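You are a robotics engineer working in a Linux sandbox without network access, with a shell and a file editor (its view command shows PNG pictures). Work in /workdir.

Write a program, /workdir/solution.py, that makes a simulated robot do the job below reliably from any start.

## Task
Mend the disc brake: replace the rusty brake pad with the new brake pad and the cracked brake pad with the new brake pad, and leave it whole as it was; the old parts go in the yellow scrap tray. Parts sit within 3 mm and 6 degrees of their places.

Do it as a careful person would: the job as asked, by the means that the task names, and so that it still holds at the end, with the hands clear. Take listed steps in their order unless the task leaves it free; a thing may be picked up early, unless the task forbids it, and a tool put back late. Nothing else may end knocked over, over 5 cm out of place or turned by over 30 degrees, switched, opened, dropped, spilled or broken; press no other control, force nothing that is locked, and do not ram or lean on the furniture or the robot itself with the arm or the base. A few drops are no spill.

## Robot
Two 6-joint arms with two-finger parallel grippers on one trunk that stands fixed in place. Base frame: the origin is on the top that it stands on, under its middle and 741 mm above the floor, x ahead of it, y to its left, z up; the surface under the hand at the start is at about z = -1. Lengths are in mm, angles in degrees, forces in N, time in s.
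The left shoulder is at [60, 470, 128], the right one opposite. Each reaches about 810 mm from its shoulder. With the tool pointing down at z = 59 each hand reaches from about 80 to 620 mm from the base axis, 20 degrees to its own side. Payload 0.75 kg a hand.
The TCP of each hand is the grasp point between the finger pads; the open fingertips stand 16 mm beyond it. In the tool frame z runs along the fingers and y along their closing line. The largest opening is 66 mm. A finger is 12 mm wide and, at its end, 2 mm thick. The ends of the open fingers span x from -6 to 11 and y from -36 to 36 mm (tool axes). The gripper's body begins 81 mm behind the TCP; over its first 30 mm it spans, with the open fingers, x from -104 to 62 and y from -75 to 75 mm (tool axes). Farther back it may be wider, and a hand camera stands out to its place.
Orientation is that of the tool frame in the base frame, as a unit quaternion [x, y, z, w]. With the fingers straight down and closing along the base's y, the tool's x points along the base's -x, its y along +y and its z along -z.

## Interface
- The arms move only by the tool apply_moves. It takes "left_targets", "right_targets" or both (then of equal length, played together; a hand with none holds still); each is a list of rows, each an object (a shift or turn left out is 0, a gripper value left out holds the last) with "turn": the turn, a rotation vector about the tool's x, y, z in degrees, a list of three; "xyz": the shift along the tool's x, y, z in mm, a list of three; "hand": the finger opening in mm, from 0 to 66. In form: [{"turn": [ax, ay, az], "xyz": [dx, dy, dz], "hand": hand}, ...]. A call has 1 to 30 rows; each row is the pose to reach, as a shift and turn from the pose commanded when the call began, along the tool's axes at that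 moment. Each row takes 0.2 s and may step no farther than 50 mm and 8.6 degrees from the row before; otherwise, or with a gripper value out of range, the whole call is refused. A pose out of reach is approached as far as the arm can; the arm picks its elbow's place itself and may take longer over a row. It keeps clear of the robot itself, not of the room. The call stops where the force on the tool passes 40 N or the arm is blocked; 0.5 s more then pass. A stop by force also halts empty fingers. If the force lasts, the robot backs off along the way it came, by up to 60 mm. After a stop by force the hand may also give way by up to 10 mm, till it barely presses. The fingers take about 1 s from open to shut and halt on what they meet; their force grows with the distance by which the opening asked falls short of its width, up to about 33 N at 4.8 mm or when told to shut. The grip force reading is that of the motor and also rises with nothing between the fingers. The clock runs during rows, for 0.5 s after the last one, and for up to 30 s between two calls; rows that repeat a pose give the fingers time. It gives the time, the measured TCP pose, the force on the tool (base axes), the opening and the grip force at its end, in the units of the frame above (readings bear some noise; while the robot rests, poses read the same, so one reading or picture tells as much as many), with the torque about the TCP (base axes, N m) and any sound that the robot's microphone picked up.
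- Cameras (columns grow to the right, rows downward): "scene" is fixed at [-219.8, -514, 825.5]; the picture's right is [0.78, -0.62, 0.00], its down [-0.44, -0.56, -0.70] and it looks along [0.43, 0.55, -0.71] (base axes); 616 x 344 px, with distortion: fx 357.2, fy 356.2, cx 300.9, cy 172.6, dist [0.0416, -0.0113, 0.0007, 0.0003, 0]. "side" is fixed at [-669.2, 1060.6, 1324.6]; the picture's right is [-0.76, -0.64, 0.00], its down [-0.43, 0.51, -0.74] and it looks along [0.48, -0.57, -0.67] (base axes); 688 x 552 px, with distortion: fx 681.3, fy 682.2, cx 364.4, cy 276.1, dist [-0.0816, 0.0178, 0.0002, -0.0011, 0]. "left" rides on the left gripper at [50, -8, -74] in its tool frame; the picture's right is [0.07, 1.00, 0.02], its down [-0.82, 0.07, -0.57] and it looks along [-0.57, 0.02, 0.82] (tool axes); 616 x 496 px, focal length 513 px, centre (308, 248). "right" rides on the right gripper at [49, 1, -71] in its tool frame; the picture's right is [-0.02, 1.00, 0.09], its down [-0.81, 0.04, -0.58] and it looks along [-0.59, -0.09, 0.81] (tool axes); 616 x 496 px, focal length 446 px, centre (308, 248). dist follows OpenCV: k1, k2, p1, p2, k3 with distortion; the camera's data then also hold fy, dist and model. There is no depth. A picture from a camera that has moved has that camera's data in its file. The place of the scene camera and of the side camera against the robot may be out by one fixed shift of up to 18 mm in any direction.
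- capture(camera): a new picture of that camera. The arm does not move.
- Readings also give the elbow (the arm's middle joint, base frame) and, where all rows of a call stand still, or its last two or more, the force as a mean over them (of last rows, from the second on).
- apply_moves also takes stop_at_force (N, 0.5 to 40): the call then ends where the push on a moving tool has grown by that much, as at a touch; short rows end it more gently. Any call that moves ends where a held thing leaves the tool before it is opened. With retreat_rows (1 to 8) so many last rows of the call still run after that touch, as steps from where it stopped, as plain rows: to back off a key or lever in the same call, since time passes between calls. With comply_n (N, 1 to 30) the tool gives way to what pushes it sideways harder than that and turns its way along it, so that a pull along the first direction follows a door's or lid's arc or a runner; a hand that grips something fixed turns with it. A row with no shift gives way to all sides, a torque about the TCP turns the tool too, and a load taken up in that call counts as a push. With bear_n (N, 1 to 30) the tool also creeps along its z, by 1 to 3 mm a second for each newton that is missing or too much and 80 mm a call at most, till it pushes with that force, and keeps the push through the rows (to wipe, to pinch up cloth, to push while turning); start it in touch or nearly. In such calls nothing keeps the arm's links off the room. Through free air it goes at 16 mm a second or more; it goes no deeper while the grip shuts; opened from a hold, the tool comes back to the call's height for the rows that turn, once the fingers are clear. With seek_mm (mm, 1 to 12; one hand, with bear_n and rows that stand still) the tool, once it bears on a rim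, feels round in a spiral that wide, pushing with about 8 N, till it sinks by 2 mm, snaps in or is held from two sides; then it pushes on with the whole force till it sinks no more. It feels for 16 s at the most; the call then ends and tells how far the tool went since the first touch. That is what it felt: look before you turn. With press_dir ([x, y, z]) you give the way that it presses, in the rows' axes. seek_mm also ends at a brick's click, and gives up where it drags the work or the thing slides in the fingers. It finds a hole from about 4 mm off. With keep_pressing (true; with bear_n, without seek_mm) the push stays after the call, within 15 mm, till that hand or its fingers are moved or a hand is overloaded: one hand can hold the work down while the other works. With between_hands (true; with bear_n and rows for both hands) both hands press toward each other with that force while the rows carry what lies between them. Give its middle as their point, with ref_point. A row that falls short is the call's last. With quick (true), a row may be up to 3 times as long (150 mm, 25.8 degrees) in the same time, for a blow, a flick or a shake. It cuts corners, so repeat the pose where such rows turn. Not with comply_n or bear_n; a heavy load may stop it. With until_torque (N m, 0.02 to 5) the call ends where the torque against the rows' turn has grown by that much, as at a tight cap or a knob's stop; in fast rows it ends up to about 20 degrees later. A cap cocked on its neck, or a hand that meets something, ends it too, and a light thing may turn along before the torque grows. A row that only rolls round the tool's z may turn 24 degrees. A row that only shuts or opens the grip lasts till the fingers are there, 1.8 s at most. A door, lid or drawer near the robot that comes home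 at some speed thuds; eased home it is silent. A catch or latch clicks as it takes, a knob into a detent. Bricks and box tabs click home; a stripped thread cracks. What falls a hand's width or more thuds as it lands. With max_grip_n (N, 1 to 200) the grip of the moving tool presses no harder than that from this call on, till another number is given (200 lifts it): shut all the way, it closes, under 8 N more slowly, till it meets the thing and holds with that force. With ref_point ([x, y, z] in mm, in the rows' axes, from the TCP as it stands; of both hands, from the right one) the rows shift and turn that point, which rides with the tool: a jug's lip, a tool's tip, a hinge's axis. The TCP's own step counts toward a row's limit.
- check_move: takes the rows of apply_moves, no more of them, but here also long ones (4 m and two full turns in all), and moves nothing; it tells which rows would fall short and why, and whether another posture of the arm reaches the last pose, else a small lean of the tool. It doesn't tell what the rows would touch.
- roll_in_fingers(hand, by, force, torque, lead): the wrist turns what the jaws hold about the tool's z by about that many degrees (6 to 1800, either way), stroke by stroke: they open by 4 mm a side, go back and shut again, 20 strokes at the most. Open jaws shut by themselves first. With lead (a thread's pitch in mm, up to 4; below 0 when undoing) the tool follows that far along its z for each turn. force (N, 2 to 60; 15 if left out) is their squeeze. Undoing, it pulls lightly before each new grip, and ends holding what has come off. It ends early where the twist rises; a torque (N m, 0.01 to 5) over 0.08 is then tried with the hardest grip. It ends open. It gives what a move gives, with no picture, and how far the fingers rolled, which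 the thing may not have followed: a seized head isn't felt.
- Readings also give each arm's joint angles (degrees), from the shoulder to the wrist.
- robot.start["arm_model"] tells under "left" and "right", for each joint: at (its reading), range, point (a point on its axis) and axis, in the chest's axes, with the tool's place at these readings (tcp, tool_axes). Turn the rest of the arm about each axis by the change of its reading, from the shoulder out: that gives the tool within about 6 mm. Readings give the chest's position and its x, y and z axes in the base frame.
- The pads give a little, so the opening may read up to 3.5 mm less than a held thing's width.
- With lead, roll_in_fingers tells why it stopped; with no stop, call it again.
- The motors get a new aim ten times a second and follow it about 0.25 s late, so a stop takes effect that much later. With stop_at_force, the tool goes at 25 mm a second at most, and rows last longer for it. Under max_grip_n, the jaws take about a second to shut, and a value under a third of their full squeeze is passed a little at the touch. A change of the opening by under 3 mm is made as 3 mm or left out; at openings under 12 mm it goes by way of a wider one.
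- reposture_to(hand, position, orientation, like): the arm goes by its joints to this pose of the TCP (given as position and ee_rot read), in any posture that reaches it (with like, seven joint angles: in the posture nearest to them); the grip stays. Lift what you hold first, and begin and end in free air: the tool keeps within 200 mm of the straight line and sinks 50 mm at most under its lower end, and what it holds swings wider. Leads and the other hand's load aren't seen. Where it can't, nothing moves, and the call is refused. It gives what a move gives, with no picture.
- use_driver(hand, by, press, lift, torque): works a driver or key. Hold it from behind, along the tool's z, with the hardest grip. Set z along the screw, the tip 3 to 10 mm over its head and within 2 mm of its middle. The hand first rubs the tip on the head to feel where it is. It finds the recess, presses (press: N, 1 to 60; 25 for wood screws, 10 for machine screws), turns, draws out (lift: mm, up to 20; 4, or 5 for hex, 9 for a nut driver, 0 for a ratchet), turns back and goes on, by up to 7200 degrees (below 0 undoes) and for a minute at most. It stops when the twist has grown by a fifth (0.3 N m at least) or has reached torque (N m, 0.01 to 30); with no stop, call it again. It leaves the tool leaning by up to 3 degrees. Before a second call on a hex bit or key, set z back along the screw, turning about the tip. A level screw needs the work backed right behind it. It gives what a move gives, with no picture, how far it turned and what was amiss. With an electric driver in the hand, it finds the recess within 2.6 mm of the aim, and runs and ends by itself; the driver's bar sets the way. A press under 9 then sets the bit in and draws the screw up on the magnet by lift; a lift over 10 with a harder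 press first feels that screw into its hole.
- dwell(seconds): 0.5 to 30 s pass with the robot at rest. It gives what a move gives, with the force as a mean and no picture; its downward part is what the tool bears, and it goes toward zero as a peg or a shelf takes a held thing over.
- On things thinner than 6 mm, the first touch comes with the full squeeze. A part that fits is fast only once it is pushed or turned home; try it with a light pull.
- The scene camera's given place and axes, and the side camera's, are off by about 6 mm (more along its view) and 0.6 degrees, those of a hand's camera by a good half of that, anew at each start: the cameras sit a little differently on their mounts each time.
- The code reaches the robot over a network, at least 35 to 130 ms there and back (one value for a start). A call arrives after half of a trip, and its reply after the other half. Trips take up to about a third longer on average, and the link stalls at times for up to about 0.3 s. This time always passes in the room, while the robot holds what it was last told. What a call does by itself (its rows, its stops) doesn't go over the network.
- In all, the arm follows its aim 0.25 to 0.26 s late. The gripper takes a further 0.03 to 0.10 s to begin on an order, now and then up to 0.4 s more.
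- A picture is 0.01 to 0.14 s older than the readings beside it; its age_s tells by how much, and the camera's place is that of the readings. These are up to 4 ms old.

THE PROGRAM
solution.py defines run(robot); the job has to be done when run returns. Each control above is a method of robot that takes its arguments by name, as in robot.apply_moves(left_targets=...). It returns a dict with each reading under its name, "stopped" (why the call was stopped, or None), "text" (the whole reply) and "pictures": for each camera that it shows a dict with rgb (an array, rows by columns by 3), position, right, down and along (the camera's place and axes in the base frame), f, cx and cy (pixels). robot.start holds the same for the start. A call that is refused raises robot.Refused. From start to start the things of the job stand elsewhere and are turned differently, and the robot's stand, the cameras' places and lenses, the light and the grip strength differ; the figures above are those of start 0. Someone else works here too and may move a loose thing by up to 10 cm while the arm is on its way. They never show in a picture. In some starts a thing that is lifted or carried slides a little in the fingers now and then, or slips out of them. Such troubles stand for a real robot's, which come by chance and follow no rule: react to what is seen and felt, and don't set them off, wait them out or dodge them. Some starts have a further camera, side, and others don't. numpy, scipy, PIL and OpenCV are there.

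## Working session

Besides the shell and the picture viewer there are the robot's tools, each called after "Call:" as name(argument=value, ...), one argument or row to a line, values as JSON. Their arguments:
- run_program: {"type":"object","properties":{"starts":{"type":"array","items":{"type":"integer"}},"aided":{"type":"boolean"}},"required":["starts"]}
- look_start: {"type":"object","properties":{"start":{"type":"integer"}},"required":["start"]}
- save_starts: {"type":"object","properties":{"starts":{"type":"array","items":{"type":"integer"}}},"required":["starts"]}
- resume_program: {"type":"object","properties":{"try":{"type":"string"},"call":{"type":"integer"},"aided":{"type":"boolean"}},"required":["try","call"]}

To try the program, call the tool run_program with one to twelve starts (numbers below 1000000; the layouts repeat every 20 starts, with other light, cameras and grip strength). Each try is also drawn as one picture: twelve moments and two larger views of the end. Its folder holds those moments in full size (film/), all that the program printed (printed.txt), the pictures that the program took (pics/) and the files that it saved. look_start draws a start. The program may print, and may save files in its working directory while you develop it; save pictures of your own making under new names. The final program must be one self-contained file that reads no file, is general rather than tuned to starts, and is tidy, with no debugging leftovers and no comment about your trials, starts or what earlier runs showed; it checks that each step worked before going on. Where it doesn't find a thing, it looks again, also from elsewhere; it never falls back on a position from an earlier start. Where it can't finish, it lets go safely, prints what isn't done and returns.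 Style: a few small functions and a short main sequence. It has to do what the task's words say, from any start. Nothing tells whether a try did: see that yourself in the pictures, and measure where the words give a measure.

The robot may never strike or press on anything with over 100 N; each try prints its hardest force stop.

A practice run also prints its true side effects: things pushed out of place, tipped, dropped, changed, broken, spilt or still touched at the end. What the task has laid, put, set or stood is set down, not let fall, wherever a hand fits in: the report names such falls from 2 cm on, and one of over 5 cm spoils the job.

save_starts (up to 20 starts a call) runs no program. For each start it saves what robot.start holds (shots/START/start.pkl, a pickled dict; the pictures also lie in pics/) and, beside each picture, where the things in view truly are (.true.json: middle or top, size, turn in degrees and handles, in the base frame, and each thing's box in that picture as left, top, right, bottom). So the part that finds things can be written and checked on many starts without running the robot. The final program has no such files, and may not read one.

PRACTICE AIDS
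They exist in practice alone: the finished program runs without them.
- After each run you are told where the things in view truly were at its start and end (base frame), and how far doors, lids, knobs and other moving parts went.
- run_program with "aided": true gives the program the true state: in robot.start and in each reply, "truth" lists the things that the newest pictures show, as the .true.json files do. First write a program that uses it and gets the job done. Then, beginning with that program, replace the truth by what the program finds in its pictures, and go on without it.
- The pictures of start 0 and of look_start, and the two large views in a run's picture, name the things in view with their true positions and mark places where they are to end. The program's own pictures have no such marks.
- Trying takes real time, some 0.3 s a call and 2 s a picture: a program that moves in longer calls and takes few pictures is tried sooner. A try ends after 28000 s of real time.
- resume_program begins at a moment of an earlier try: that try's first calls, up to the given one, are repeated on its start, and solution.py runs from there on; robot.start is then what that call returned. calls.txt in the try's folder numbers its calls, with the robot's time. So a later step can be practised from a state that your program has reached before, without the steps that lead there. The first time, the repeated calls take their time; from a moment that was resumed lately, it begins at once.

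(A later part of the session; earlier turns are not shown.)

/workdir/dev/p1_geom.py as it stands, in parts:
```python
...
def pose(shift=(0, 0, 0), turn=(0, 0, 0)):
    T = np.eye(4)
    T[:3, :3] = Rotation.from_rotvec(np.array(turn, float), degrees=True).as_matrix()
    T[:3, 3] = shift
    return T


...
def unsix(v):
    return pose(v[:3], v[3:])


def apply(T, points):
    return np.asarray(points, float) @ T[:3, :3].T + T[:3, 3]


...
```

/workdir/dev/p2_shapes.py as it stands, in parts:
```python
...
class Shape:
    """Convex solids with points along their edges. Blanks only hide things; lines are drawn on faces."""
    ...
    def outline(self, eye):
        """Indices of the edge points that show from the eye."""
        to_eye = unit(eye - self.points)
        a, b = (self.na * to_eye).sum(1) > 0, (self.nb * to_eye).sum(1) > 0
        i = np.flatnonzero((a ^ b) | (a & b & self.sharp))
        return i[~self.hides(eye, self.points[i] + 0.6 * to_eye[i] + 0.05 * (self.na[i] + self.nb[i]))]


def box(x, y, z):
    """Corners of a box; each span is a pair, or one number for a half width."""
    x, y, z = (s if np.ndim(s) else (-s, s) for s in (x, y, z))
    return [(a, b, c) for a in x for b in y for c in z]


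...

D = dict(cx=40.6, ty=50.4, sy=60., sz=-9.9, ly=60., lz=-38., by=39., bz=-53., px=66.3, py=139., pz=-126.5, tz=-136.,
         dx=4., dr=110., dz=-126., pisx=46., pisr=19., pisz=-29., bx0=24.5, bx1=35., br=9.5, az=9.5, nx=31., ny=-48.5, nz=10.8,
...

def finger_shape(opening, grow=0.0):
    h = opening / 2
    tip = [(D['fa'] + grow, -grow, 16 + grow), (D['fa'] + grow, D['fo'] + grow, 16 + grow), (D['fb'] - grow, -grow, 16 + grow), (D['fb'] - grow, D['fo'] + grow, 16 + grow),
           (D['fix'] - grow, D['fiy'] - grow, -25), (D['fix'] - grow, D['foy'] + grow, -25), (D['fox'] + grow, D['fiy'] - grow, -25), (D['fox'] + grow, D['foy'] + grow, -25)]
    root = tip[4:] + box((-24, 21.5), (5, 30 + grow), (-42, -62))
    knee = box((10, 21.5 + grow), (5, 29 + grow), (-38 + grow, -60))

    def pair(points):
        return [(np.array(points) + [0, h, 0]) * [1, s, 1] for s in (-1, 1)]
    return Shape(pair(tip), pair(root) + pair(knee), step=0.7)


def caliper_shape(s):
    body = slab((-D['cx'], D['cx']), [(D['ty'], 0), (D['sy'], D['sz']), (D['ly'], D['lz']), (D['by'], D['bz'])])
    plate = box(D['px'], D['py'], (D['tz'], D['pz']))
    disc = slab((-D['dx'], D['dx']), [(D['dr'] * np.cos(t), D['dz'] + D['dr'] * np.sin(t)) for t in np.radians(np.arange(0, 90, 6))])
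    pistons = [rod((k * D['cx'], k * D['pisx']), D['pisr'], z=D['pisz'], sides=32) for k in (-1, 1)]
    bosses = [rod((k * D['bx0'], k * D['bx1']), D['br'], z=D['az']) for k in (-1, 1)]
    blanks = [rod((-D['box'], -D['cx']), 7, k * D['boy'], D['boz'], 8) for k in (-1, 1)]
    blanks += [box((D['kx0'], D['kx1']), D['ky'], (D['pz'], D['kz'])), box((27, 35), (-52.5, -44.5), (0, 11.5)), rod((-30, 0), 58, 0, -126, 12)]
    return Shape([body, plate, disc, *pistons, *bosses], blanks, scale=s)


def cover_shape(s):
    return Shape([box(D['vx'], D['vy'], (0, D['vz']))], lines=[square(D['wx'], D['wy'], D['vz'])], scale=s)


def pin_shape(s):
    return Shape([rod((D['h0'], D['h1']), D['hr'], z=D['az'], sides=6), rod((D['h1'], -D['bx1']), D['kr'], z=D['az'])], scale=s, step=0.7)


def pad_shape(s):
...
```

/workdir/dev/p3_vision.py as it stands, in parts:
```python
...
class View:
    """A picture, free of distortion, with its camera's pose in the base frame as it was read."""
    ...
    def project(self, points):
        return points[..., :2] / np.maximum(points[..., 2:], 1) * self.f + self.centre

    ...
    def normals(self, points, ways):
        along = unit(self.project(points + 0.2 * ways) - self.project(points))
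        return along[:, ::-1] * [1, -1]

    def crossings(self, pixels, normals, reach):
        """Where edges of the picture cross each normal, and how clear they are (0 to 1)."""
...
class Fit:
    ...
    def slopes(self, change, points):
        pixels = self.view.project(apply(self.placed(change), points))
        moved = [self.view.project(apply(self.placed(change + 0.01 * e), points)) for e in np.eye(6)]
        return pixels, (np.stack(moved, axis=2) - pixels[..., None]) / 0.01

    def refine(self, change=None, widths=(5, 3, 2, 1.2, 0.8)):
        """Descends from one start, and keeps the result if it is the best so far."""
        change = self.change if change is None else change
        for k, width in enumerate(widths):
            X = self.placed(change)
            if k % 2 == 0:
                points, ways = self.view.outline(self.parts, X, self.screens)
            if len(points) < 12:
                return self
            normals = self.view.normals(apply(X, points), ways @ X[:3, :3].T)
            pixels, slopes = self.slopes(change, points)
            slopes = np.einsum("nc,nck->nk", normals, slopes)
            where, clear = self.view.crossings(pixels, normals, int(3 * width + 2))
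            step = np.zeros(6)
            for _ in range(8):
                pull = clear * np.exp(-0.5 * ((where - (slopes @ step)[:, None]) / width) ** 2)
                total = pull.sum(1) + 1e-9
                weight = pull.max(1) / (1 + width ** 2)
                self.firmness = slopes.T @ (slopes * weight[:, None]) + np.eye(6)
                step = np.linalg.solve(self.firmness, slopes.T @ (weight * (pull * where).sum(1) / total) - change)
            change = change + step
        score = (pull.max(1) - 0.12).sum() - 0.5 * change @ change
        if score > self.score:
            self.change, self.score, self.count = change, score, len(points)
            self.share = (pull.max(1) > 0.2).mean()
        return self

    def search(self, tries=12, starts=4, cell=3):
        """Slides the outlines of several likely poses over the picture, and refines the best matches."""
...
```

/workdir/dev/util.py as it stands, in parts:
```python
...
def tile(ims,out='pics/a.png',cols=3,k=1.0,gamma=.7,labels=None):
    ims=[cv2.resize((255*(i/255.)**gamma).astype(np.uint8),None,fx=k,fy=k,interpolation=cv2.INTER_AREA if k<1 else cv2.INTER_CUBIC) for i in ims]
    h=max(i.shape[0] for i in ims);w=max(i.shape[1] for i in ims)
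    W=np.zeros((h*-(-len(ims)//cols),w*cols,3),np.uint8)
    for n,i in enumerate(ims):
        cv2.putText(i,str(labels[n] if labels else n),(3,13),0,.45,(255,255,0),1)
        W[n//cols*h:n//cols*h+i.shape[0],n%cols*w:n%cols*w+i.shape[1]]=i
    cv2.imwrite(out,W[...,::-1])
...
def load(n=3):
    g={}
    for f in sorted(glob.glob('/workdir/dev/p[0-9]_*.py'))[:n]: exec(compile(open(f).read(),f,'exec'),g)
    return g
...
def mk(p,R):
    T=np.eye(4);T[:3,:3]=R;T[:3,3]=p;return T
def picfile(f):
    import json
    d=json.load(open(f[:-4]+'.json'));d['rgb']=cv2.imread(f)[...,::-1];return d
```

View /workdir/pics/a.png

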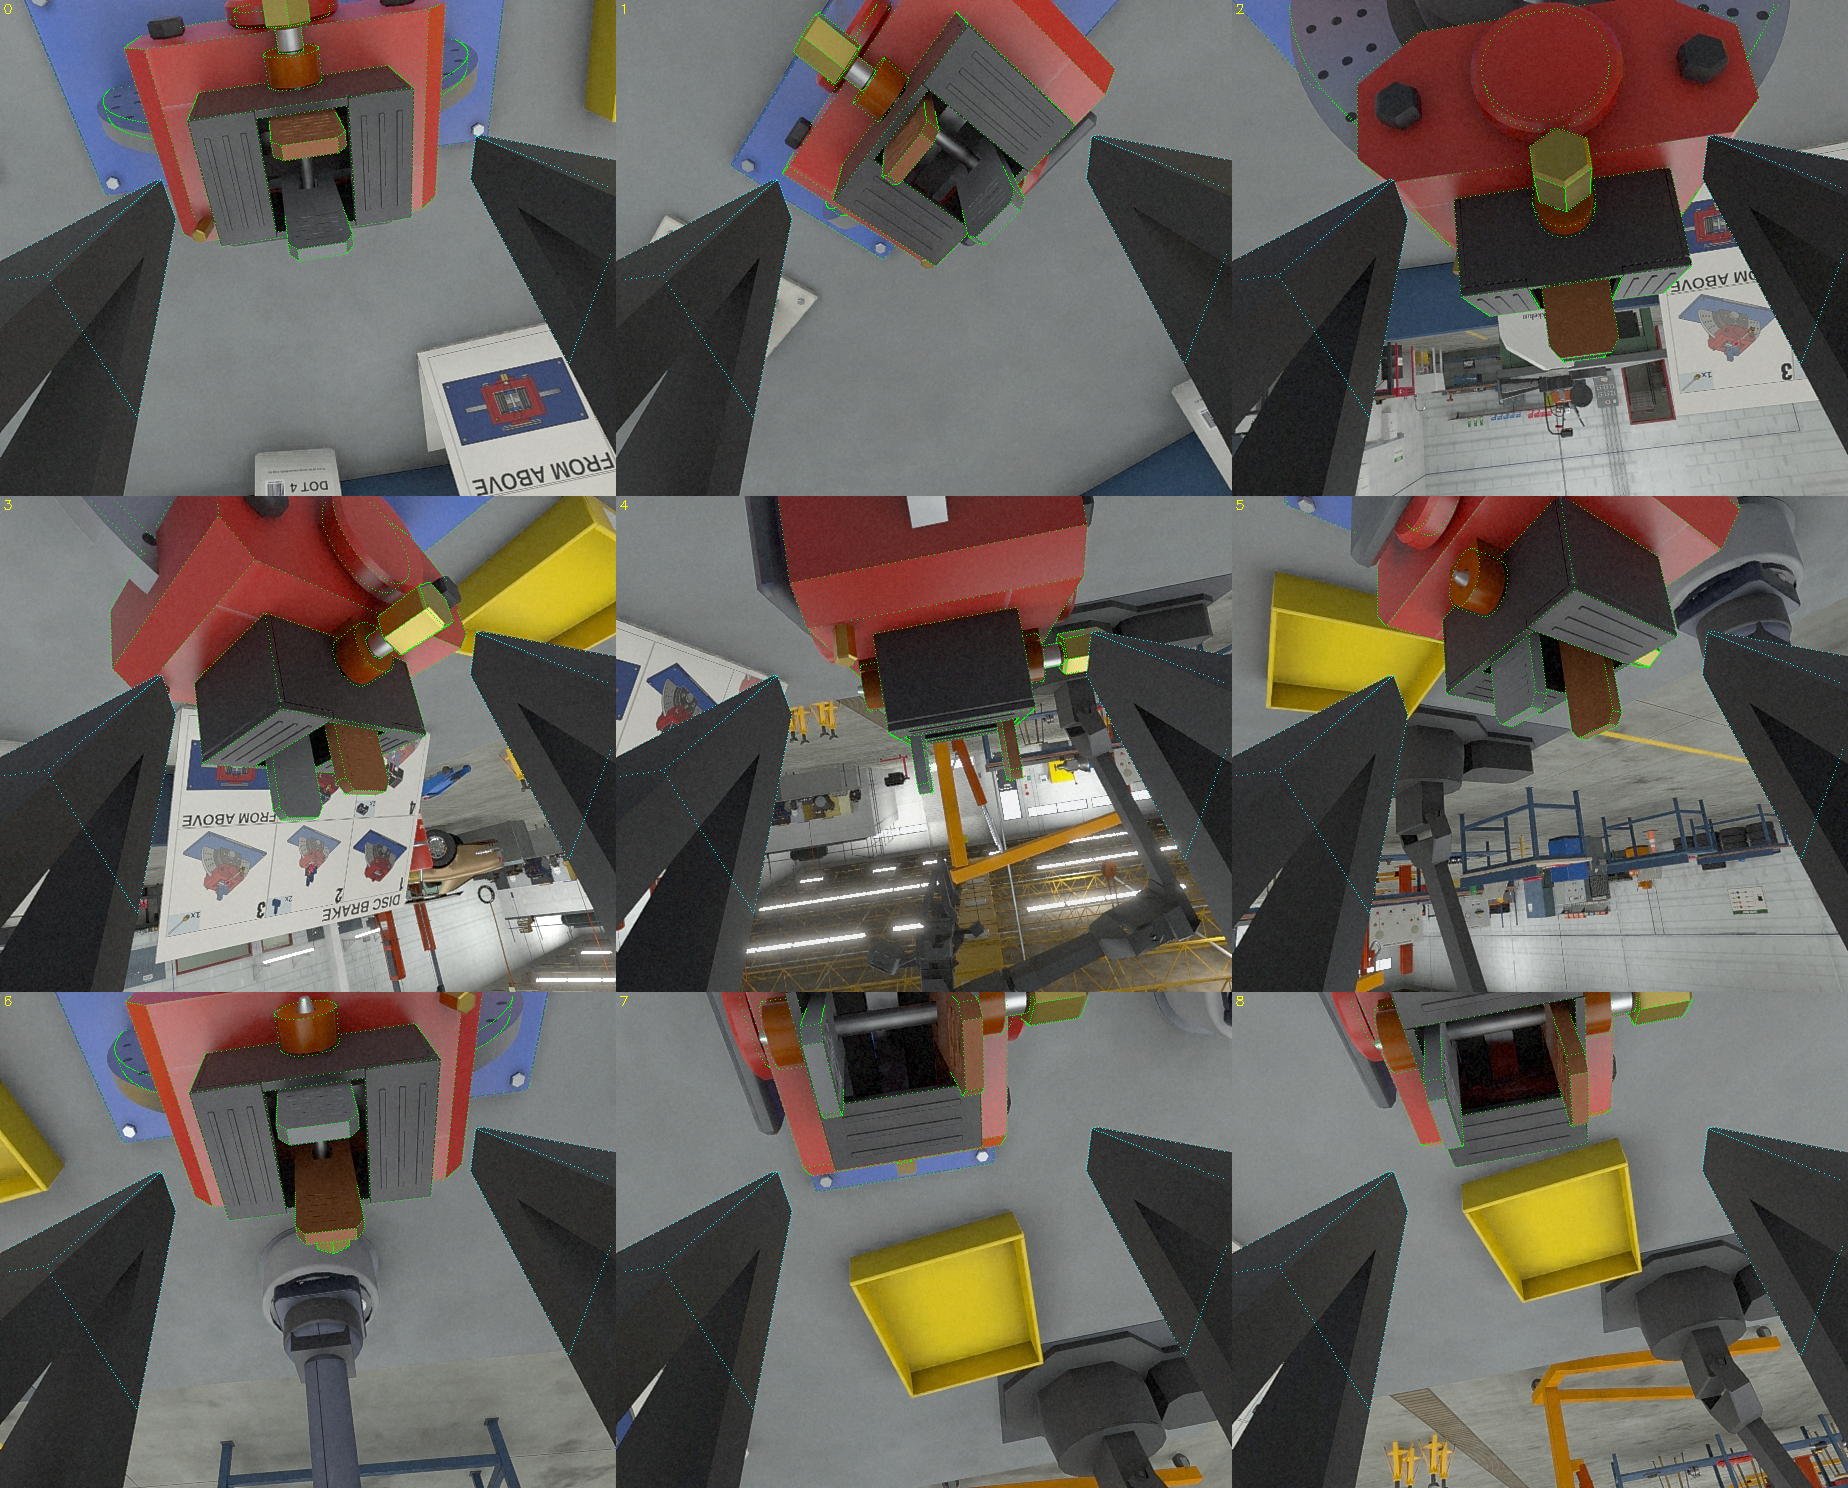

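```bash
cd /workdir; cat >> dev/util.py <<'EOF'
def bundle(g,items,keys,widths=(5,4,3,2,1.5,1,1,.8),prior=2.0):
    """items: (fit, builder). adjusts g['D'][keys] and the fits."""
    D=g['D'];ap=g['apply'];cache={}
    for width in widths:
        H=np.eye(len(keys))/prior**2;b=np.zeros(len(keys));back=[];cache={}
        for f,build in items:
            if build not in cache:
                base=build();ds=[]
                for k in keys:
                    D[k]+=.01;ds.append([(ap(T,s.corners)-ap(T0,s0.corners))/.01 for (s,T),(s0,T0) in zip(build(),base)]);D[k]-=.01
                cache[build]=base,ds
            f.parts,ds=cache[build];v=f.view;X=f.pose
            P,W=v.outline(f.parts,X,f.screens);ids=v.ids
            if len(P)<10: back.append(None);continue
            n=v.normals(ap(X,P),W@X[:3,:3].T);px,sl=f.slopes(f.change,P);A=np.einsum('nc,nck->nk',n,sl)
            C=np.zeros((len(P),len(keys)))
            for kk in range(len(keys)):
                dP=np.zeros_like(P)
                for m,(s,T) in enumerate(f.parts):
                    sel=ids[:,0]==m;ijt=s.ijt[ids[sel,1]];d=ds[kk][m]
                    dP[sel]=d[ijt[:,0].astype(int)]*(1-ijt[:,2:])+d[ijt[:,1].astype(int)]*ijt[:,2:]
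                C[:,kk]=((v.project(ap(X,P+.01*dP))-px)*n).sum(1)/.01
            where,clear=v.crossings(px,n,int(3*width+2));pull=clear*np.exp(-.5*(where/width)**2)
            w=pull.max(1)/(1+width**2);r=(pull*where).sum(1)/(pull.sum(1)+1e-9)
            AA=A.T@(A*w[:,None])+np.eye(6);AC=A.T@(C*w[:,None]);Ar=A.T@(w*r)-f.change
            H+=C.T@(C*w[:,None])-AC.T@np.linalg.solve(AA,AC);b+=C.T@(w*r)-AC.T@np.linalg.solve(AA,Ar);back.append((AA,AC,Ar))
            f.share=(pull.max(1)>.2).mean()
        d=np.linalg.solve(H,b)
        for k,x in zip(keys,d):D[k]+=x
        for (f,_),bk in zip(items,back):
            if bk: f.change=f.change+np.linalg.solve(bk[0],bk[2]-bk[1]@d)
    print(', '.join(f'{k}={D[k]:.2f}(±{s:.2f})' for k,s in zip(keys,np.sqrt(np.diag(np.linalg.inv(H))))))
def setD(D,keys):
    import re
    t=open('/workdir/dev/p2_shapes.py').read();a=t.index('D = dict(');b=t.index('\n\n',a);blk=t[a:b]
    for k in keys: blk=re.sub(r'(?<![a-z0-9])'+k+r'=[-0-9.]+',f'{k}={D[k]:.2f}',blk)
    open('/workdir/dev/p2_shapes.py','w').write(t[:a]+blk+t[b:])
EOF
cat > dev/t2.py <<'EOF'
import sys,time;sys.path.insert(0,'dev')
from util import *
g=load();globals().update(g)
D.update(dr=118,pisr=21,pisx=47,dx=4.5)
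items=[];cache={}
for s in range(20):
    d=pickle.load(open(f'shots/{s}/start.pkl','rb'))
    for side in('left','right'):
        v=View(d['pictures'][side]);H=inv(v.pose)@mk(d[side+'_position'],Rotation.from_quat(d[side+'_ee_rot']).as_matrix())
        b=cache.setdefault(66,lambda:[(finger_shape(65.95),at())])
        items.append((Fit(v,b(),H,[2,2,3,.25,.25,.25],at()).search(1,2),b))
L=pickle.load(open('runs/003_start7/log.pkl','rb'))
keys='fa fb fo fix fiy fox foy'.split()
bundle(g,items,keys,(2,1.5,1,1,.8,.8));setD(D,keys)
A=np.array([f.change*f.spread for f,_ in items]);print(A.mean(0),A.std(0),np.abs(A).max(0),np.array([f.share for f,_ in items]))
for l in L:
    if l['tag']=='fing':
        v=View(l['pic']);H=inv(v.pose)@mk(l['p'],l['R']);f=Fit(v,[(finger_shape(l['w']),at())],H,[2,2,3,.25,.25,.25],at()).search(1,2);print(l['w'],f.change*f.spread)
items=[]
def builder(s): return lambda:[(caliper_shape(s),at()),(cover_shape(s),at()),(pin_shape(s),at()),(pad_shape(s),at()),(pad_shape(s),rot(z=180))]
for s,B,pics,st in [(1,at(219.6,-26.4,135)@rot(z=-2),[l['pic'] for l in L if l['tag']=='view'],7),(.971,at(324.7,2,125.2),[picfile(f'runs/002_start19/pics/0{i}_right.png') for i in (19,24,26,29,31,33,36)],19)]:
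    b=builder(s);d=pickle.load(open(f'shots/{st}/start.pkl','rb'));side='right'
    v=View(d['pictures'][side]);H=inv(v.pose)@mk(d[side+'_position'],Rotation.from_quat(d[side+'_ee_rot']).as_matrix())
    H=Fit(v,[(finger_shape(66),at())],H,[2,2,3,.25,.25,.25],at()).search(1,2).pose
    for p in pics:
        v=View(p);items.append((Fit(v,b(),inv(v.pose)@B,[7,7,7,2.5,2.5,2.5],H,[(finger_shape(66,1),H)]).search(),b))
keys='cx ty sy sz ly lz by bz px py pz tz dx dr dz pisx pisr pisz bx0 bx1 br az vx vz wx wy h0 h1 hr kr t0 t1 tw tc tt tcz'.split()
bundle(g,items,keys);setD(D,keys);print(np.array([f.share for f,_ in items]))
b=builder(1)();B=at(219.6,-26.4,135)@rot(z=-2)
for l in L:
    if l['tag'][:2]=='ax' and l['pic']:
        v=View(l['pic']);T=mk(l['p'],l['R']);H=inv(v.pose)@T
        f=Fit(v,b,inv(v.pose)@B,[7,7,7,2.5,2.5,2.5],H,[(finger_shape(66,1),H@at(-2,0,1))]).search()
        Tt=B@inv(f.pose)@H
        print(l['tag'],l['p'],Tt[:3,3]-l['p'],six(Tt@inv(T))[3:],round(f.share,2))
EOF
python3 dev/t2.py
```

```text
fa=8.60(±0.34), fb=-1.36(±0.34), fo=1.50(±0.05), fix=-13.75(±0.34), fiy=2.88(±0.04), fox=17.32(±0.33), foy=18.04(±0.09)
[ 1.24  0.62 -1.98 -0.01  0.04  0.02] [1.56 1.83 3.37 0.29 0.24 0.23] [5.58 3.95 9.8  0.8  0.55 0.48] [0.76 0.74 0.7  0.71 0.69 0.78 0.68 0.8  0.62 0.78 0.71 0.73 0.7  0.76 0.71 0.69 0.76 0.82 0.74 0.71 0.73 0.76 0.73 0.74 0.73 0.45 0.82 0.74 0.64 0.33 0.8  0.75 0.75
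 0.71 0.73 0.76 0.72 0.84 0.71 0.75]
65.9 [ 0.67  1.86 -0.48 -0.05  0.26 -0.42]
50.0 [ 0.77  1.68 -0.66 -0.23  0.15 -0.42]
35.1 [ 1.45  1.36 -0.27 -0.31 -0.24 -0.35]
19.9 [ 1.74  1.43 -1.93 -0.54 -0.37 -0.21]
10.1 [ 1.74  1.07 -0.85 -0.62 -0.43 -0.01]
0.0 [ 0.89  0.84  3.22 -0.61  0.31 -0.06]
cx=40.72(±0.03), ty=50.43(±0.03), sy=60.04(±0.04), sz=-9.97(±0.05), ly=60.01(±0.07), lz=-36.12(±0.13), by=38.53(±0.33), bz=-52.66(±0.14), px=67.58(±0.08), py=139.95(±0.17), pz=-127.21(±0.28), tz=-129.60(±1.17), dx=4.89(±0.02), dr=108.21(±0.10), dz=-108.20(±0.17), pisx=49.46(±0.06), pisr=21.78(±0.06), pisz=-26.85(±0.09), bx0=25.03(±0.05), bx1=34.83(±0.04), br=8.71(±0.03), az=9.49(±0.04), vx=23.59(±0.02), vz=32.96(±0.04), wx=21.20(±0.04), wy=14.76(±0.02), h0=-59.62(±0.05), h1=-44.13(±0.04), hr=8.29(±0.02), kr=4.27(±0.04), t0=15.26(±0.02), t1=19.73(±0.02), tw=10.71(±0.02), tc=7.77(±0.03), tt=54.92(±0.05), tcz=50.84(±0.11)
[0.9  0.85 0.85 0.79 0.8  0.81 0.93 0.89 0.84 0.88 0.87 0.83 0.83 0.88 0.86 0.9 ]
ax0 [221.9 -32.1 224.2] [-4.43 -1.05  6.05] [ 3.16  3.51 -1.12] 0.83
ax0 [225.9 -34.6 223.9] [-4.42 -1.09  6.12] [ 3.17  3.51 -1.12] 0.84
ax0 [228.7 -35.2 225.6] [-4.56 -1.05  6.13] [ 3.18  3.48 -1.15] 0.86
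ax0 [232.8 -35.9 227.7] [-4.09 -1.2   6.18] [ 3.22  3.49 -1.15] 0.84
ax0 [233.3 -36.3 227.8] [-4.02 -1.19  6.17] [ 3.25  3.47 -1.13] 0.84
ax0 [229.6 -35.2 226.9] [-4.24 -0.68  6.32] [ 3.22  3.48 -1.08] 0.85
ax0 [225.7 -34.5 225.2] [-4.48 -0.91  6.26] [ 3.18  3.54 -1.1 ] 0.86
ax0 [222.2 -34.2 225.7] [-4.55 -0.89  6.11] [ 3.13  3.51 -1.14] 0.83
ax0 [219.1 -34.8 225.7] [-4.68 -0.95  6.23] [ 3.14  3.52 -1.11] 0.84
ax0 [214.6 -35.2 226. ] [-4.92 -1.21  6.16] [ 3.16  3.51 -1.15] 0.81
ax0 [217.3 -36.  226.8] [-4.69 -1.19  6.02] [ 3.12  3.54 -1.12] 0.81
ax1 [218.2 -34.  230.8] [-4.64 -1.17  6.18] [ 3.1   3.54 -1.08] 0.83
ax1 [219.3 -31.  229.5] [-4.76 -1.    6.08] [ 3.13  3.53 -1.14] 0.84
ax1 [220.9 -27.3 230.4] [-4.53 -1.14  6.09] [ 3.11  3.51 -1.15] 0.85
ax1 [220.9 -23.  230.7] [-4.56 -1.08  6.15] [ 3.11  3.54 -1.12] 0.87
ax1 [220.6 -23.1 230.7] [-4.5  -1.    6.13] [ 3.11  3.52 -1.11] 0.86
ax1 [220.1 -25.  226. ] [-4.52 -0.93  6.22] [ 3.14  3.54 -1.15] 0.87
ax1 [218.7 -28.2 225.3] [-4.55 -1.01  6.29] [ 3.08  3.57 -1.14] 0.83
ax1 [218.6 -32.2 225.4] [-4.64 -0.94  6.18] [ 3.12  3.54 -1.12] 0.85
ax1 [218.9 -36.8 227.2] [-4.51 -1.18  6.18] [ 3.14  3.53 -1.1 ] 0.81
ax1 [219.6 -40.9 226.9] [-4.5  -1.13  6.09] [ 3.11  3.55 -1.12] 0.84
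ax1 [220.7 -38.8 230.7] [-4.78 -1.23  6.26] [ 3.13  3.53 -1.09] 0.82
ax2 [220.6 -38.2 233.4] [-4.47 -1.1   6.19] [ 3.14  3.52 -1.07] 0.82
ax2 [220.8 -38.3 237.7] [-4.68 -1.31  6.16] [ 3.14  3.51 -0.99] 0.86
ax2 [220.7 -38.2 242.3] [-4.87 -1.31  6.31] [ 3.13  3.48 -1.02] 0.85
ax2 [220.7 -37.6 245.4] [-4.84 -1.29  6.27] [ 3.1   3.52 -1.  ] 0.85
ax2 [221.6 -36.2 246. ] [-4.76 -1.1   6.36] [ 3.11  3.5  -1.01] 0.88
ax2 [221.3 -36.4 241.3] [-4.56 -1.32  6.37] [ 3.13  3.5  -1.07] 0.83
ax2 [221.7 -35.9 237.7] [-4.49 -1.11  6.27] [ 3.13  3.52 -1.07] 0.84
ax2 [221.5 -36.3 233.6] [-4.46 -1.08  5.97] [ 3.16  3.54 -1.04] 0.85
ax2 [221.9 -35.9 228.9] [-4.6  -1.16  6.15] [ 3.15  3.5  -1.11] 0.84
ax2 [221.9 -35.6 225.7] [-4.68 -1.18  5.9 ] [ 3.12  3.53 -1.11] 0.82
ax2 [221.2 -37.3 229.5] [-4.58 -1.03  6.17] [ 3.14  3.5  -1.08] 0.84
```

```bash
cd /workdir; python3 - <<'EOF'
import re
t=open('dev/p2_shapes.py').read()
a=t.index('def finger_shape');b=t.index('def caliper_shape')
t=t[:a]+'''def finger_shapes(opening):
    """The fingers in the tool frame: their outline as the hand's camera sees it, and their bulk."""
    def pair(points):
        return [(np.array(points) + [0, opening / 2, 0]) * [1, s, 1] for s in (-1, 1)]

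    rim = [(-13.75, 2.88, -25), (-1.36, 0, 16), (8.6, 0, 16), (8.6, 1.5, 16), (17.32, 18.04, -25)]
    middle = box((-14.7, 18.6), (2, 19), (-25,))
    bulk = [middle + box((-2.2, 9.4), (-0.7, 2.2), (16.7,)), middle + box((-24, 21.5), (4.5, 31), (-42, -62)),
            box((10, 22.3), (4.5, 30), (-37.5, -60))]
    return (Shape([], lines=[(line, (0.6, 0, -0.8)) for line in pair(rim)], step=0.5),
            Shape([solid for points in bulk for solid in pair(points)], step=100))


'''+t[b:]
t=re.sub(r'(?<![a-z])tz=[-0-9.]+','tz=-136.',t)
open('dev/p2_shapes.py','w').write(t)
EOF
cat > dev/p4_arm.py <<'EOF'
# ---------------------------------------------------------------- the arms

DOWN = rot(y=180)
OPEN = 66.0
UPPER_ARM, FOREARM, HAND = (59.55, 300.0), 300.0, 199.8
JOINT_RANGE = np.array([(-170, 170), (-98, 66), (24, 172), (-170, 170), (12, 122), (-170, 170)])
STIFFNESS = np.array([2.0, 3.0, 2.0, 0.5, 0.8, 0.2])  # N m per degree


class Trouble(Exception):
    """A step did not work out."""


class Arm:
    """Moves one soft arm. Its poses are as the motors read them; joints all count as the right arm's do."""

    def __init__(self, robot, side):
        self.robot, self.side = robot, side
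        self.shoulder = np.add(robot.start["arm_model"][side]["point"][1], np.round(robot.start["chest position"]))
        self.read(robot.start)
        self.command = self.pose
        self.lag = np.outer((-1, 1), (0.3, 0.7, 0.6, 0.5, 0.25, 0.35))  # the command's lead, going back and forth

    def read(self, reply):
        self.pose = at(*reply[self.side + "_position"])
        self.pose[:3, :3] = Rotation.from_quat(reply[self.side + "_ee_rot"]).as_matrix()
        self.opening = reply[self.side + "_grip_width"]
        self.force = np.array(reply[self.side + "_force"])

    def joints(self, T):
        x, y, z = apply(T, (0, 0, -HAND)) - self.shoulder
        a, b, crook = norm(UPPER_ARM), FOREARM, np.arctan2(*UPPER_ARM)
        d = np.clip(norm((x, y, z)), 10, a + b - 1e-6)
        lift = np.arctan2(np.hypot(x, y), z) - np.arccos((d * d + a * a - b * b) / (2 * a * d)) - crook
        q = np.degrees([np.arctan2(y, x), lift, np.arccos((d * d - a * a - b * b) / (2 * a * b)) + crook])
        R = inv(rot(z=q[0]) @ rot(y=q[1] + q[2])) @ T
        wrist = np.arctan2([R[1, 2], np.hypot(R[0, 2], R[1, 2]), R[2, 1]], [R[0, 2], R[2, 2], -R[2, 0]])
        return np.r_[q, np.degrees(wrist)]

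    def tool(self, q):
        return (at(*self.shoulder) @ rot(z=q[0]) @ rot(y=q[1]) @ pose((UPPER_ARM[0], 0, UPPER_ARM[1]), (0, q[2], 0))
                @ pose((0, 0, FOREARM), (0, 0, q[3])) @ rot(y=q[4]) @ pose((0, 0, HAND), (0, 0, q[5])))

    def room(self, *poses):
        """The least that any joint has left to its limit at these poses."""
        q = np.array([self.joints(T) for T in poses])
        return min((q - JOINT_RANGE[:, 0]).min(), (JOINT_RANGE[:, 1] - q).min())

    def wind_up(self, q, force):
        """How far the joints' commands must lead for the tool to push with this force."""
        here = self.tool(q)[:3, 3]
        levers = np.array([self.tool(q + 0.1 * e)[:3, 3] - here for e in np.eye(6)]) / np.radians(0.1) / 1000
        return levers @ force / STIFFNESS

    def send(self, poses, hand=None, **options):
        """Plays commanded poses; False if the robot stopped early."""
        fine, last = [], self.command
        for T in poses:
            step = six(inv(last) @ T)
            n = int(max(norm(step[:3]) / 45, norm(step[3:]) / 8)) + 1
            fine += [last @ unsix(step * k / n) for k in range(1, n + 1)]
            last = T
        for first in range(0, len(fine), 20):
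            chunk = fine[first:first + 20]
            steps = [six(inv(self.command) @ T) for T in chunk]
            rows = [{"xyz": s[:3].tolist(), "turn": s[3:].tolist(), **({} if hand is None else {"hand": float(hand)})} for s in steps]
            reply = self.robot.apply_moves(**{self.side + "_targets": rows}, **options)
            self.read(reply)
            self.command = self.pose if reply["stopped"] else chunk[-1]
            if reply["stopped"]:
                return False
        return True

    def glide(self, goal, pace=30.0, force=(0, 0, 0), hand=None, learn=True):
        """Goes straight to a pose, pace mm a row, with each joint's command led against its friction."""
        q0, q1 = self.joints(self.pose), self.joints(goal)
        if self.room(goal) < -3:
            raise Trouble(f"the {self.side} arm does not reach {goal[:3, 3].round()}")
        n = int(max(norm(goal[:3, 3] - self.pose[:3, 3]) / pace, norm(six(inv(self.pose) @ goal)[3:]) / min(pace, 7))) + 1
        path = [q0]
        for t in np.arange(1, n + 1) / n:
            T = self.tool(q0 + (q1 - q0) * t)
            straight = at(*(self.pose * (1 - t) + goal * t - T)[:3, 3]) @ T
            path.append(self.joints(straight if self.room(straight) > -3 else T))
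        way, poses = np.zeros(6), []
        for before, q in zip(path, path[1:]):
            way = np.clip(way + (q - before) / 0.05, -1, 1)
            lead = self.lag.mean(0) + way * np.ptp(self.lag, axis=0) / 2
            poses.append(self.tool(q + lead + (self.wind_up(q, force) if np.any(force) else 0)))
        went = self.send(poses, hand)
        if went and learn:
            q = self.joints(self.pose)
            for j in np.flatnonzero(abs(way) == 1):
                self.lag[int(way[j] > 0), j] += np.clip(0.6 * (q1 - q)[j], -0.5, 0.5)
            self.lag = np.clip(np.sort(self.lag, axis=0), -2.5, 2.5)
        return went

    def go(self, goal, within=0.6, pace=30.0, hand=None):
        """Goes to a pose through free air and corrects until it is there; returns the distance left."""
        for _ in range(8):
            if not self.glide(goal, pace, hand=hand):
                raise Trouble(f"the {self.side} arm was stopped")
            off = six(inv(goal) @ self.pose)
            if max(norm(off[:3]), 1.5 * norm(off[3:])) < within:
                break
        return norm(off[:3])

    def fingers(self, opening, **options):
        self.send([self.command] * 3, opening, **options)


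EOF
cat > dev/dbg.py <<'EOF'

import pickle, traceback
np.set_printoptions(precision=2, suppress=True, linewidth=170)
LOG = []
class Spy:
    def __init__(s, robot): s.r = robot; s.start = robot.start; s.Refused = robot.Refused; s.n = 0; s.last = robot.start
    def __getattr__(s, name):
        def call(**kw):
            r = getattr(s.r, name)(**kw); s.n += 1
            if 'time_s' in r: s.last = r
            e = {k: v for k, v in r.items() if k not in ('pictures', 'text')}
            extra = {k: v for k, v in e.items() if v and not k.startswith(('left', 'right', 'chest', 'time', 'truth', 'taken'))}
            if extra: print('  !! call', s.n, extra)
            LOG.append(dict(n=s.n, name=name, kw=kw, r=e))
            return r
        return call
def run(robot):
    try: main(Spy(robot))
    except Exception: print(traceback.format_exc())
    pickle.dump(LOG, open('log.pkl', 'wb'))
    print(' ' * 3000)
EOF
cat > dev/x1.py <<'EOF'
class Hand(Arm):
    def __init__(self, robot, side):
        super().__init__(robot, side)
        v = self.snap()
        f = Fit(v, [(finger_shapes(self.opening)[0], at())], inv(v.pose) @ self.pose, [2, 2, 4, .25, .25, .25], at()).search()
        self.mount = f.pose; print(side, 'mount', f.change * f.spread, f.share)
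    def snap(self):
        return View(self.robot.capture(camera=self.side)['pictures'][self.side])
    def look(self, parts, spread=(7, 7, 7, 3, 3, 3)):
        v = self.snap()
        f = Fit(v, parts, self.mount @ inv(self.pose) @ self.B, spread, self.mount, [(finger_shapes(self.opening)[1], self.mount)]).search()
        if f.share > .45: self.B = self.pose @ inv(self.mount) @ f.pose
        print(self.robot.n, 'look', f.change * f.spread, round(f.share, 2), f.count, 'at', (inv(self.B) @ self.pose)[:3, 3])
        LOG.append(dict(name='look', n=self.robot.n, X=f.pose, mount=self.mount, opening=self.opening, T=self.pose, side=self.side))
    def to(self, G, *a, **k):
        n = self.robot.n
        self.go(self.B @ G, *a, **k); self.tell(G, self.robot.n - n)
    def tell(self, G, *a):
        T = inv(self.B) @ self.pose
        print(self.robot.n, self.side, 'to', G[:3, 3], 'off', T[:3, 3] - G[:3, 3], six(T @ inv(G))[3:], 'F', self.B[:3, :3].T @ self.force, 'w', self.opening, *a)
    def send(self, *a, **k):
        r = super().send(*a, **k); LOG.append(dict(name='send', side=self.side, C=self.command, T=self.pose, F=self.force, M=self.robot.last[self.side + '_wrist_torque'])); return r
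def aim(x, y, z, heading, tilt): return at(x, y, z) @ rot(z=heading) @ rot(y=-tilt) @ DOWN
EOF
cat > dev/x2.py <<'EOF'
def main(robot):
    T = {t['name']: t for t in robot.start['truth']}
    R, L = Hand(robot, 'right'), Hand(robot, 'left')
    s = 1.0
    R.B = L.B = at(*T['pad cover']['centre']) @ at(z=-16.5) @ rot(z=T['pad cover']['yaw'] + 90)
    cal, cov, pin, p1, p2 = parts = [(caliper_shape(s), at()), (cover_shape(s), at()), (pin_shape(s), at()), (pad_shape(s), at()), (pad_shape(s), rot(z=180))]
    L.to(aim(-70, 130, 90, -60, 20), 5); L.look(parts)
    R.to(aim(0, -50, 90, 90, 10), 3); R.look(parts)
    R.to(aim(0, -35, 65, 90, 25)); R.look(parts)
    G = aim(0, -2, 40, 90, 25)
    R.to(G); R.look(parts); R.to(G); L.snap()
    R.fingers(0); R.tell(G); print(robot.last['text']); R.look(parts); L.snap()
    for z in (3, 6, 9, 12, 16, 20, 30, 45, 70):
        R.glide(R.B @ at(z=z) @ G, 5, learn=False); R.tell(at(z=z) @ G)
    L.snap(); R.snap()
    R.to(at(140, -130, 70) @ G, 10)
    R.to(at(140, -130, -120) @ G, 2)
    for z in (-126, -130, -134, -138, -142, -146):
        R.glide(R.B @ at(140, -130, z) @ G, 5, learn=False); R.tell(at(140, -130, z) @ G)
    R.fingers(66); R.snap()
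    R.to(at(140, -150, -80) @ G, 10); R.snap()
    R.to(at(140, -130, 70) @ G, 10)
    parts = [cal, pin, p1, p2]
    for a in [(0, -50, 90, 90, 0), (30, -30, 80, 135, 0), (40, 0, 80, 180, 0), (0, -80, 75, 90, 20), (-50, -50, 60, 45, 20), (-50, 0, 75, 0, 0)]:
        R.to(aim(*a), 10); R.look(parts)
EOF
cat dev/p[1-4]_*.py dev/x1.py dev/x2.py dev/dbg.py > solution.py
```

```text
(no output)
```

Call:
run_program(
  starts=[7],
  aided=true,
)

```text
start 7: the program ran to its end; ended at 70 s after 73 calls; force stops 0; side effects: none; picture: runs/004_start7/film.png
truly, at the start (base frame, mm): new brake pad middle [160.0, -284.0, 54.0], turned -92.0 degrees; new brake pad middle [218.0, -286.0, 54.0], turned -92.0 degrees; pad pin middle [209.0, -26.0, 145.0], turned -92.0 degrees; pad cover middle [220.0, -26.0, 152.0], turned -92.0 degrees; rusty brake pad middle [207.0, -26.0, 142.0], turned -92.0 degrees; cracked brake pad middle [232.0, -27.0, 142.0], turned 88.0 degrees; yellow scrap tray top [205.0, 268.0, 3.0], turned -84.0 degrees; scrap tray middle [205.0, 268.0, 16.0], turned -84.0 degrees; leaflet middle [589.0, 263.0, 127.0], turned -87.0 degrees; brake cleaner can middle [674.0, 579.0, 99.0], turned -115.0 degrees
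truly, at the end (base frame, mm): new brake pad middle [160.0, -284.0, 54.0], turned -92.0 degrees; new brake pad middle [218.0, -286.0, 54.0], turned -92.0 degrees; pad pin middle [209.0, -26.0, 145.0], turned -92.0 degrees; pad cover middle [372.0, -165.0, 16.0], turned -92.0 degrees; rusty brake pad middle [207.0, -26.0, 142.0], turned -92.0 degrees; cracked brake pad middle [233.0, -27.0, 142.0], turned 88.0 degrees; yellow scrap tray top [205.0, 268.0, 3.0], turned -84.0 degrees; scrap tray middle [205.0, 268.0, 16.0], turned -84.0 degrees
```

```bash
cd /workdir; cat $(ls -d runs/* | tail -1)/printed.txt | grep -v '^ *$' | grep -v -e '^left_' -e '^chest'; ls $(ls -d runs/* | tail -1)/pics | grep png | tr '\n' ' '
```

```text
right mount [ 0.38  1.94 -0.19 -0.    0.46 -0.39] 0.9949494949494949
left mount [ 2.77  0.92 -4.81 -0.23  0.12 -0.24] 0.9951219512195122
4 left to [-70. 130.  90.] off [-1.45 -1.01 -1.5 ] [ 0.58 -0.13 -0.43] F [ 0.16  1.01 -2.7 ] w 65.9 2
5 look [ -6.66 -15.11  -4.54   2.7   -3.03  -2.3 ] 0.77 1569 at [-60.22 140.8   83.24]
8 right to [  0. -50.  90.] off [ 0.61  0.99 -0.3 ] [-0.1  -0.19  0.44] F [1.99 5.97 1.6 ] w 65.9 3
9 look [ 1.62 -5.86  7.17  3.45  3.15 -1.33] 0.85 959 at [ -4.8  -49.03  97.39]
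17 right to [  0. -35.  65.] off [0.58 0.2  0.42] [ 0.29 -0.15 -0.14] F [1.6  3.27 1.28] w 65.9 8
18 look [-1.38  4.24  1.03 -0.46 -0.17 -0.51] 0.84 843 at [  4.79 -36.54  65.8 ]
26 right to [ 0. -2. 40.] off [-0.17 -0.44 -0.3 ] [-0.03 -0.17 -0.16] F [-1.72 -1.19 -0.46] w 65.9 8
27 look [-2.16  1.31 -1.6  -0.02 -0.19 -0.13] 0.79 694 at [ 1.13 -3.74 37.35]
32 right to [ 0. -2. 40.] off [ 0.27 -0.07 -0.11] [-0.21  0.14 -0.06] F [-1.1  -3.28 -0.6 ] w 65.9 5
34 right to [ 0. -2. 40.] off [0.07 0.42 0.03] [-0.2  -0.04 -0.02] F [-2.1  -2.78  1.29] w 46.2
time_s: 29.9
right_position: [222.4, -27.7, 167.3]
right_ee_rot: [0.695, -0.692, -0.113, -0.156]
right_force: [-2.2, -2.7, 1.3]
right_mean force: [-1.32, -2.45, 1.08]
right_wrist_torque: [-0.1, -0.1, 0.07]
right_grip_width: 46.2
right_grip_force: 32.6
right_joint angles: [67.7, 8.6, 0.0, 93.5, 5.9, 56.3, -24.9]
right_elbow: [99.0, -373.9, 415.9]
right joints allow a turn about the tool's z of: [200.0, -150.0]
35 look [ 0.05 -0.06  0.17  0.03  0.09  0.02] 0.78 692 at [ 0.01 -1.61 40.2 ]
37 right to [ 0. -2. 43.] off [-0.09  0.4  -2.89] [-0.11 -0.02  0.01] F [ 0.07  5.71 -7.84] w 46.2
  !! call 38 {'heard': 'pop'}
38 right to [ 0. -2. 46.] off [0.35 0.03 1.39] [ 0.28 -0.01 -0.34] F [-0.17 -0.75 -2.94] w 46.2
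39 right to [ 0. -2. 49.] off [0.51 0.98 1.33] [ 0.28 -0.21 -0.22] F [-2.05 -4.54 -1.51] w 46.2
40 right to [ 0. -2. 52.] off [0.38 0.24 0.91] [-0.03 -0.09 -0.01] F [-0.99  0.15 -3.04] w 46.2
41 right to [ 0. -2. 56.] off [1.   0.55 0.7 ] [ 0.11  0.03 -0.49] F [ 0.74  0.24 -2.64] w 46.2
42 right to [ 0. -2. 60.] off [ 0.61 -0.13  0.1 ] [ 0.13 -0.09 -0.02] F [ 0.4   1.27 -3.17] w 46.2
43 right to [ 0. -2. 70.] off [-0.15  0.43  2.61] [ 0.28 -0.05 -0.18] F [-0.02 -0.29 -2.12] w 46.2
44 right to [ 0. -2. 85.] off [0.51 0.28 0.21] [ 0.12 -0.05 -0.17] F [ 0.86 -1.16 -2.62] w 46.2
45 right to [  0.  -2. 110.] off [0.88 0.43 1.57] [ 0.2   0.07 -0.31] F [ 0.36 -3.25 -3.  ] w 46.2
48 right to [ 140. -132.  110.] off [ 2.88 -1.21  0.41] [ 0.29 -0.19 -0.3 ] F [-3.42 -2.41 -2.32] w 46.2 1
50 right to [ 140. -132.  -80.] off [ 0.72 -0.56  0.58] [-0.04  0.1  -0.13] F [ 3.49  3.   -1.36] w 46.2 2
51 right to [ 140. -132.  -86.] off [-0.22  0.32  1.07] [ 0.18  0.34 -0.75] F [-0.6   0.21  1.65] w 46.2
52 right to [ 140. -132.  -90.] off [-0.52  0.67  0.19] [-0.06  0.52 -0.44] F [-0.09  0.6   1.94] w 46.2
53 right to [ 140. -132.  -94.] off [-0.38  0.81  1.48] [ 0.19  0.42 -0.39] F [-0.44 -0.05  0.93] w 46.2
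54 right to [ 140. -132.  -98.] off [-0.13  0.52  1.34] [ 0.11  0.34 -0.41] F [-1.33  0.52  1.31] w 46.2
55 right to [ 140. -132. -102.] off [-0.35  0.52  1.54] [ 0.11  0.38 -0.57] F [-0.01  0.02  1.51] w 46.2
56 right to [ 140. -132. -106.] off [-0.8   1.01 -0.23] [ 0.17  0.44 -0.47] F [0.   0.21 1.72] w 46.2
59 right to [ 140. -152.  -40.] off [-0.67  1.93  2.91] [ 0.36  0.23 -0.28] F [ 0.22 -0.34 -3.14] w 65.9 1
61 right to [ 140. -132.  110.] off [-0.01  0.42 -0.63] [ 0.21 -0.05  0.16] F [-3.3  -4.11 -2.32] w 65.9 1
62 right to [  0. -50.  90.] off [-0.53  0.9   1.28] [ 0.11 -0.21  0.27] F [-2.57 -5.72 -2.14] w 65.9 1
63 look [ 2.5  -5.98 -1.18  0.23  0.02  1.  ] 0.8 1406 at [ -6.56 -46.73  90.1 ]
64 right to [ 30. -30.  80.] off [ 1.39 -0.7  -0.71] [-0.15 -0.36 -0.56] F [-2.81 -5.94 -2.62] w 65.9 1
65 look [-1.03  1.67  1.41 -0.19 -0.15  0.22] 0.7 1458 at [ 33.29 -30.26  80.72]
66 right to [40.  0. 80.] off [0.41 1.29 0.97] [-0.17  0.14 -0.08] F [-3.1  -6.82 -3.56] w 65.9 1
67 look [-0.95  0.31 -0.69 -0.04 -0.13  0.29] 0.77 1163 at [41.36  1.6  80.27]
68 right to [  0. -80.  75.] off [-0.1  -0.4   0.07] [ 0.06 -0.29  0.24] F [0.97 4.23 2.16] w 65.9 1
69 look [ 0.27 -0.77  3.96 -0.62  0.45 -1.22] 0.73 1310 at [ -0.92 -81.52  78.87]
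70 right to [-50. -50.  60.] off [ 1.36 -1.72  1.63] [ 0.42 -0.28 -0.08] F [0.67 0.82 1.52] w 65.9 1
71 look [-7.34  1.53 -7.03 -0.17 -1.57  0.41] 0.71 1369 at [-50.81 -56.12  52.6 ]
72 right to [-50.   0.  75.] off [ 0.69 -1.   -2.54] [-0.4  -0.18 -0.06] F [-1.65 -6.64 -2.33] w 65.9 1
73 look [-1.99 -3.23  0.41  0.43  0.15  0.71] 0.77 1338 at [-51.34   2.2   72.87]
000_left.png 000_right.png 000_scene.png 000_side.png 001_right.png 002_left.png 005_left.png 010_right.png 020_right.png 030_right.png 037_left.png 039_right.png 040_left.png 052_left.png 053_right.png 066_right.png 068_right.png 072_right.png 074_right.png 077_right.png 079_right.png 082_right.png 084_right.png 
```

```bash
cd /workdir; cat > dev/show.py <<'EOF'
import sys;sys.path.insert(0,'dev')
from util import *
# show.py run cols scale pics...
d=glob.glob(f'runs/{int(sys.argv[1]):03d}_*')[0]
tile([picfile(glob.glob(f'{d}/pics/{int(i):03d}_*.png')[0])['rgb'] for i in sys.argv[4:]],cols=int(sys.argv[2]),k=float(sys.argv[3]),labels=sys.argv[4:])
EOF
python3 dev/show.py 4 3 1 40 52 53 72 74 77 79 82 84
```

```text
(no output)
```

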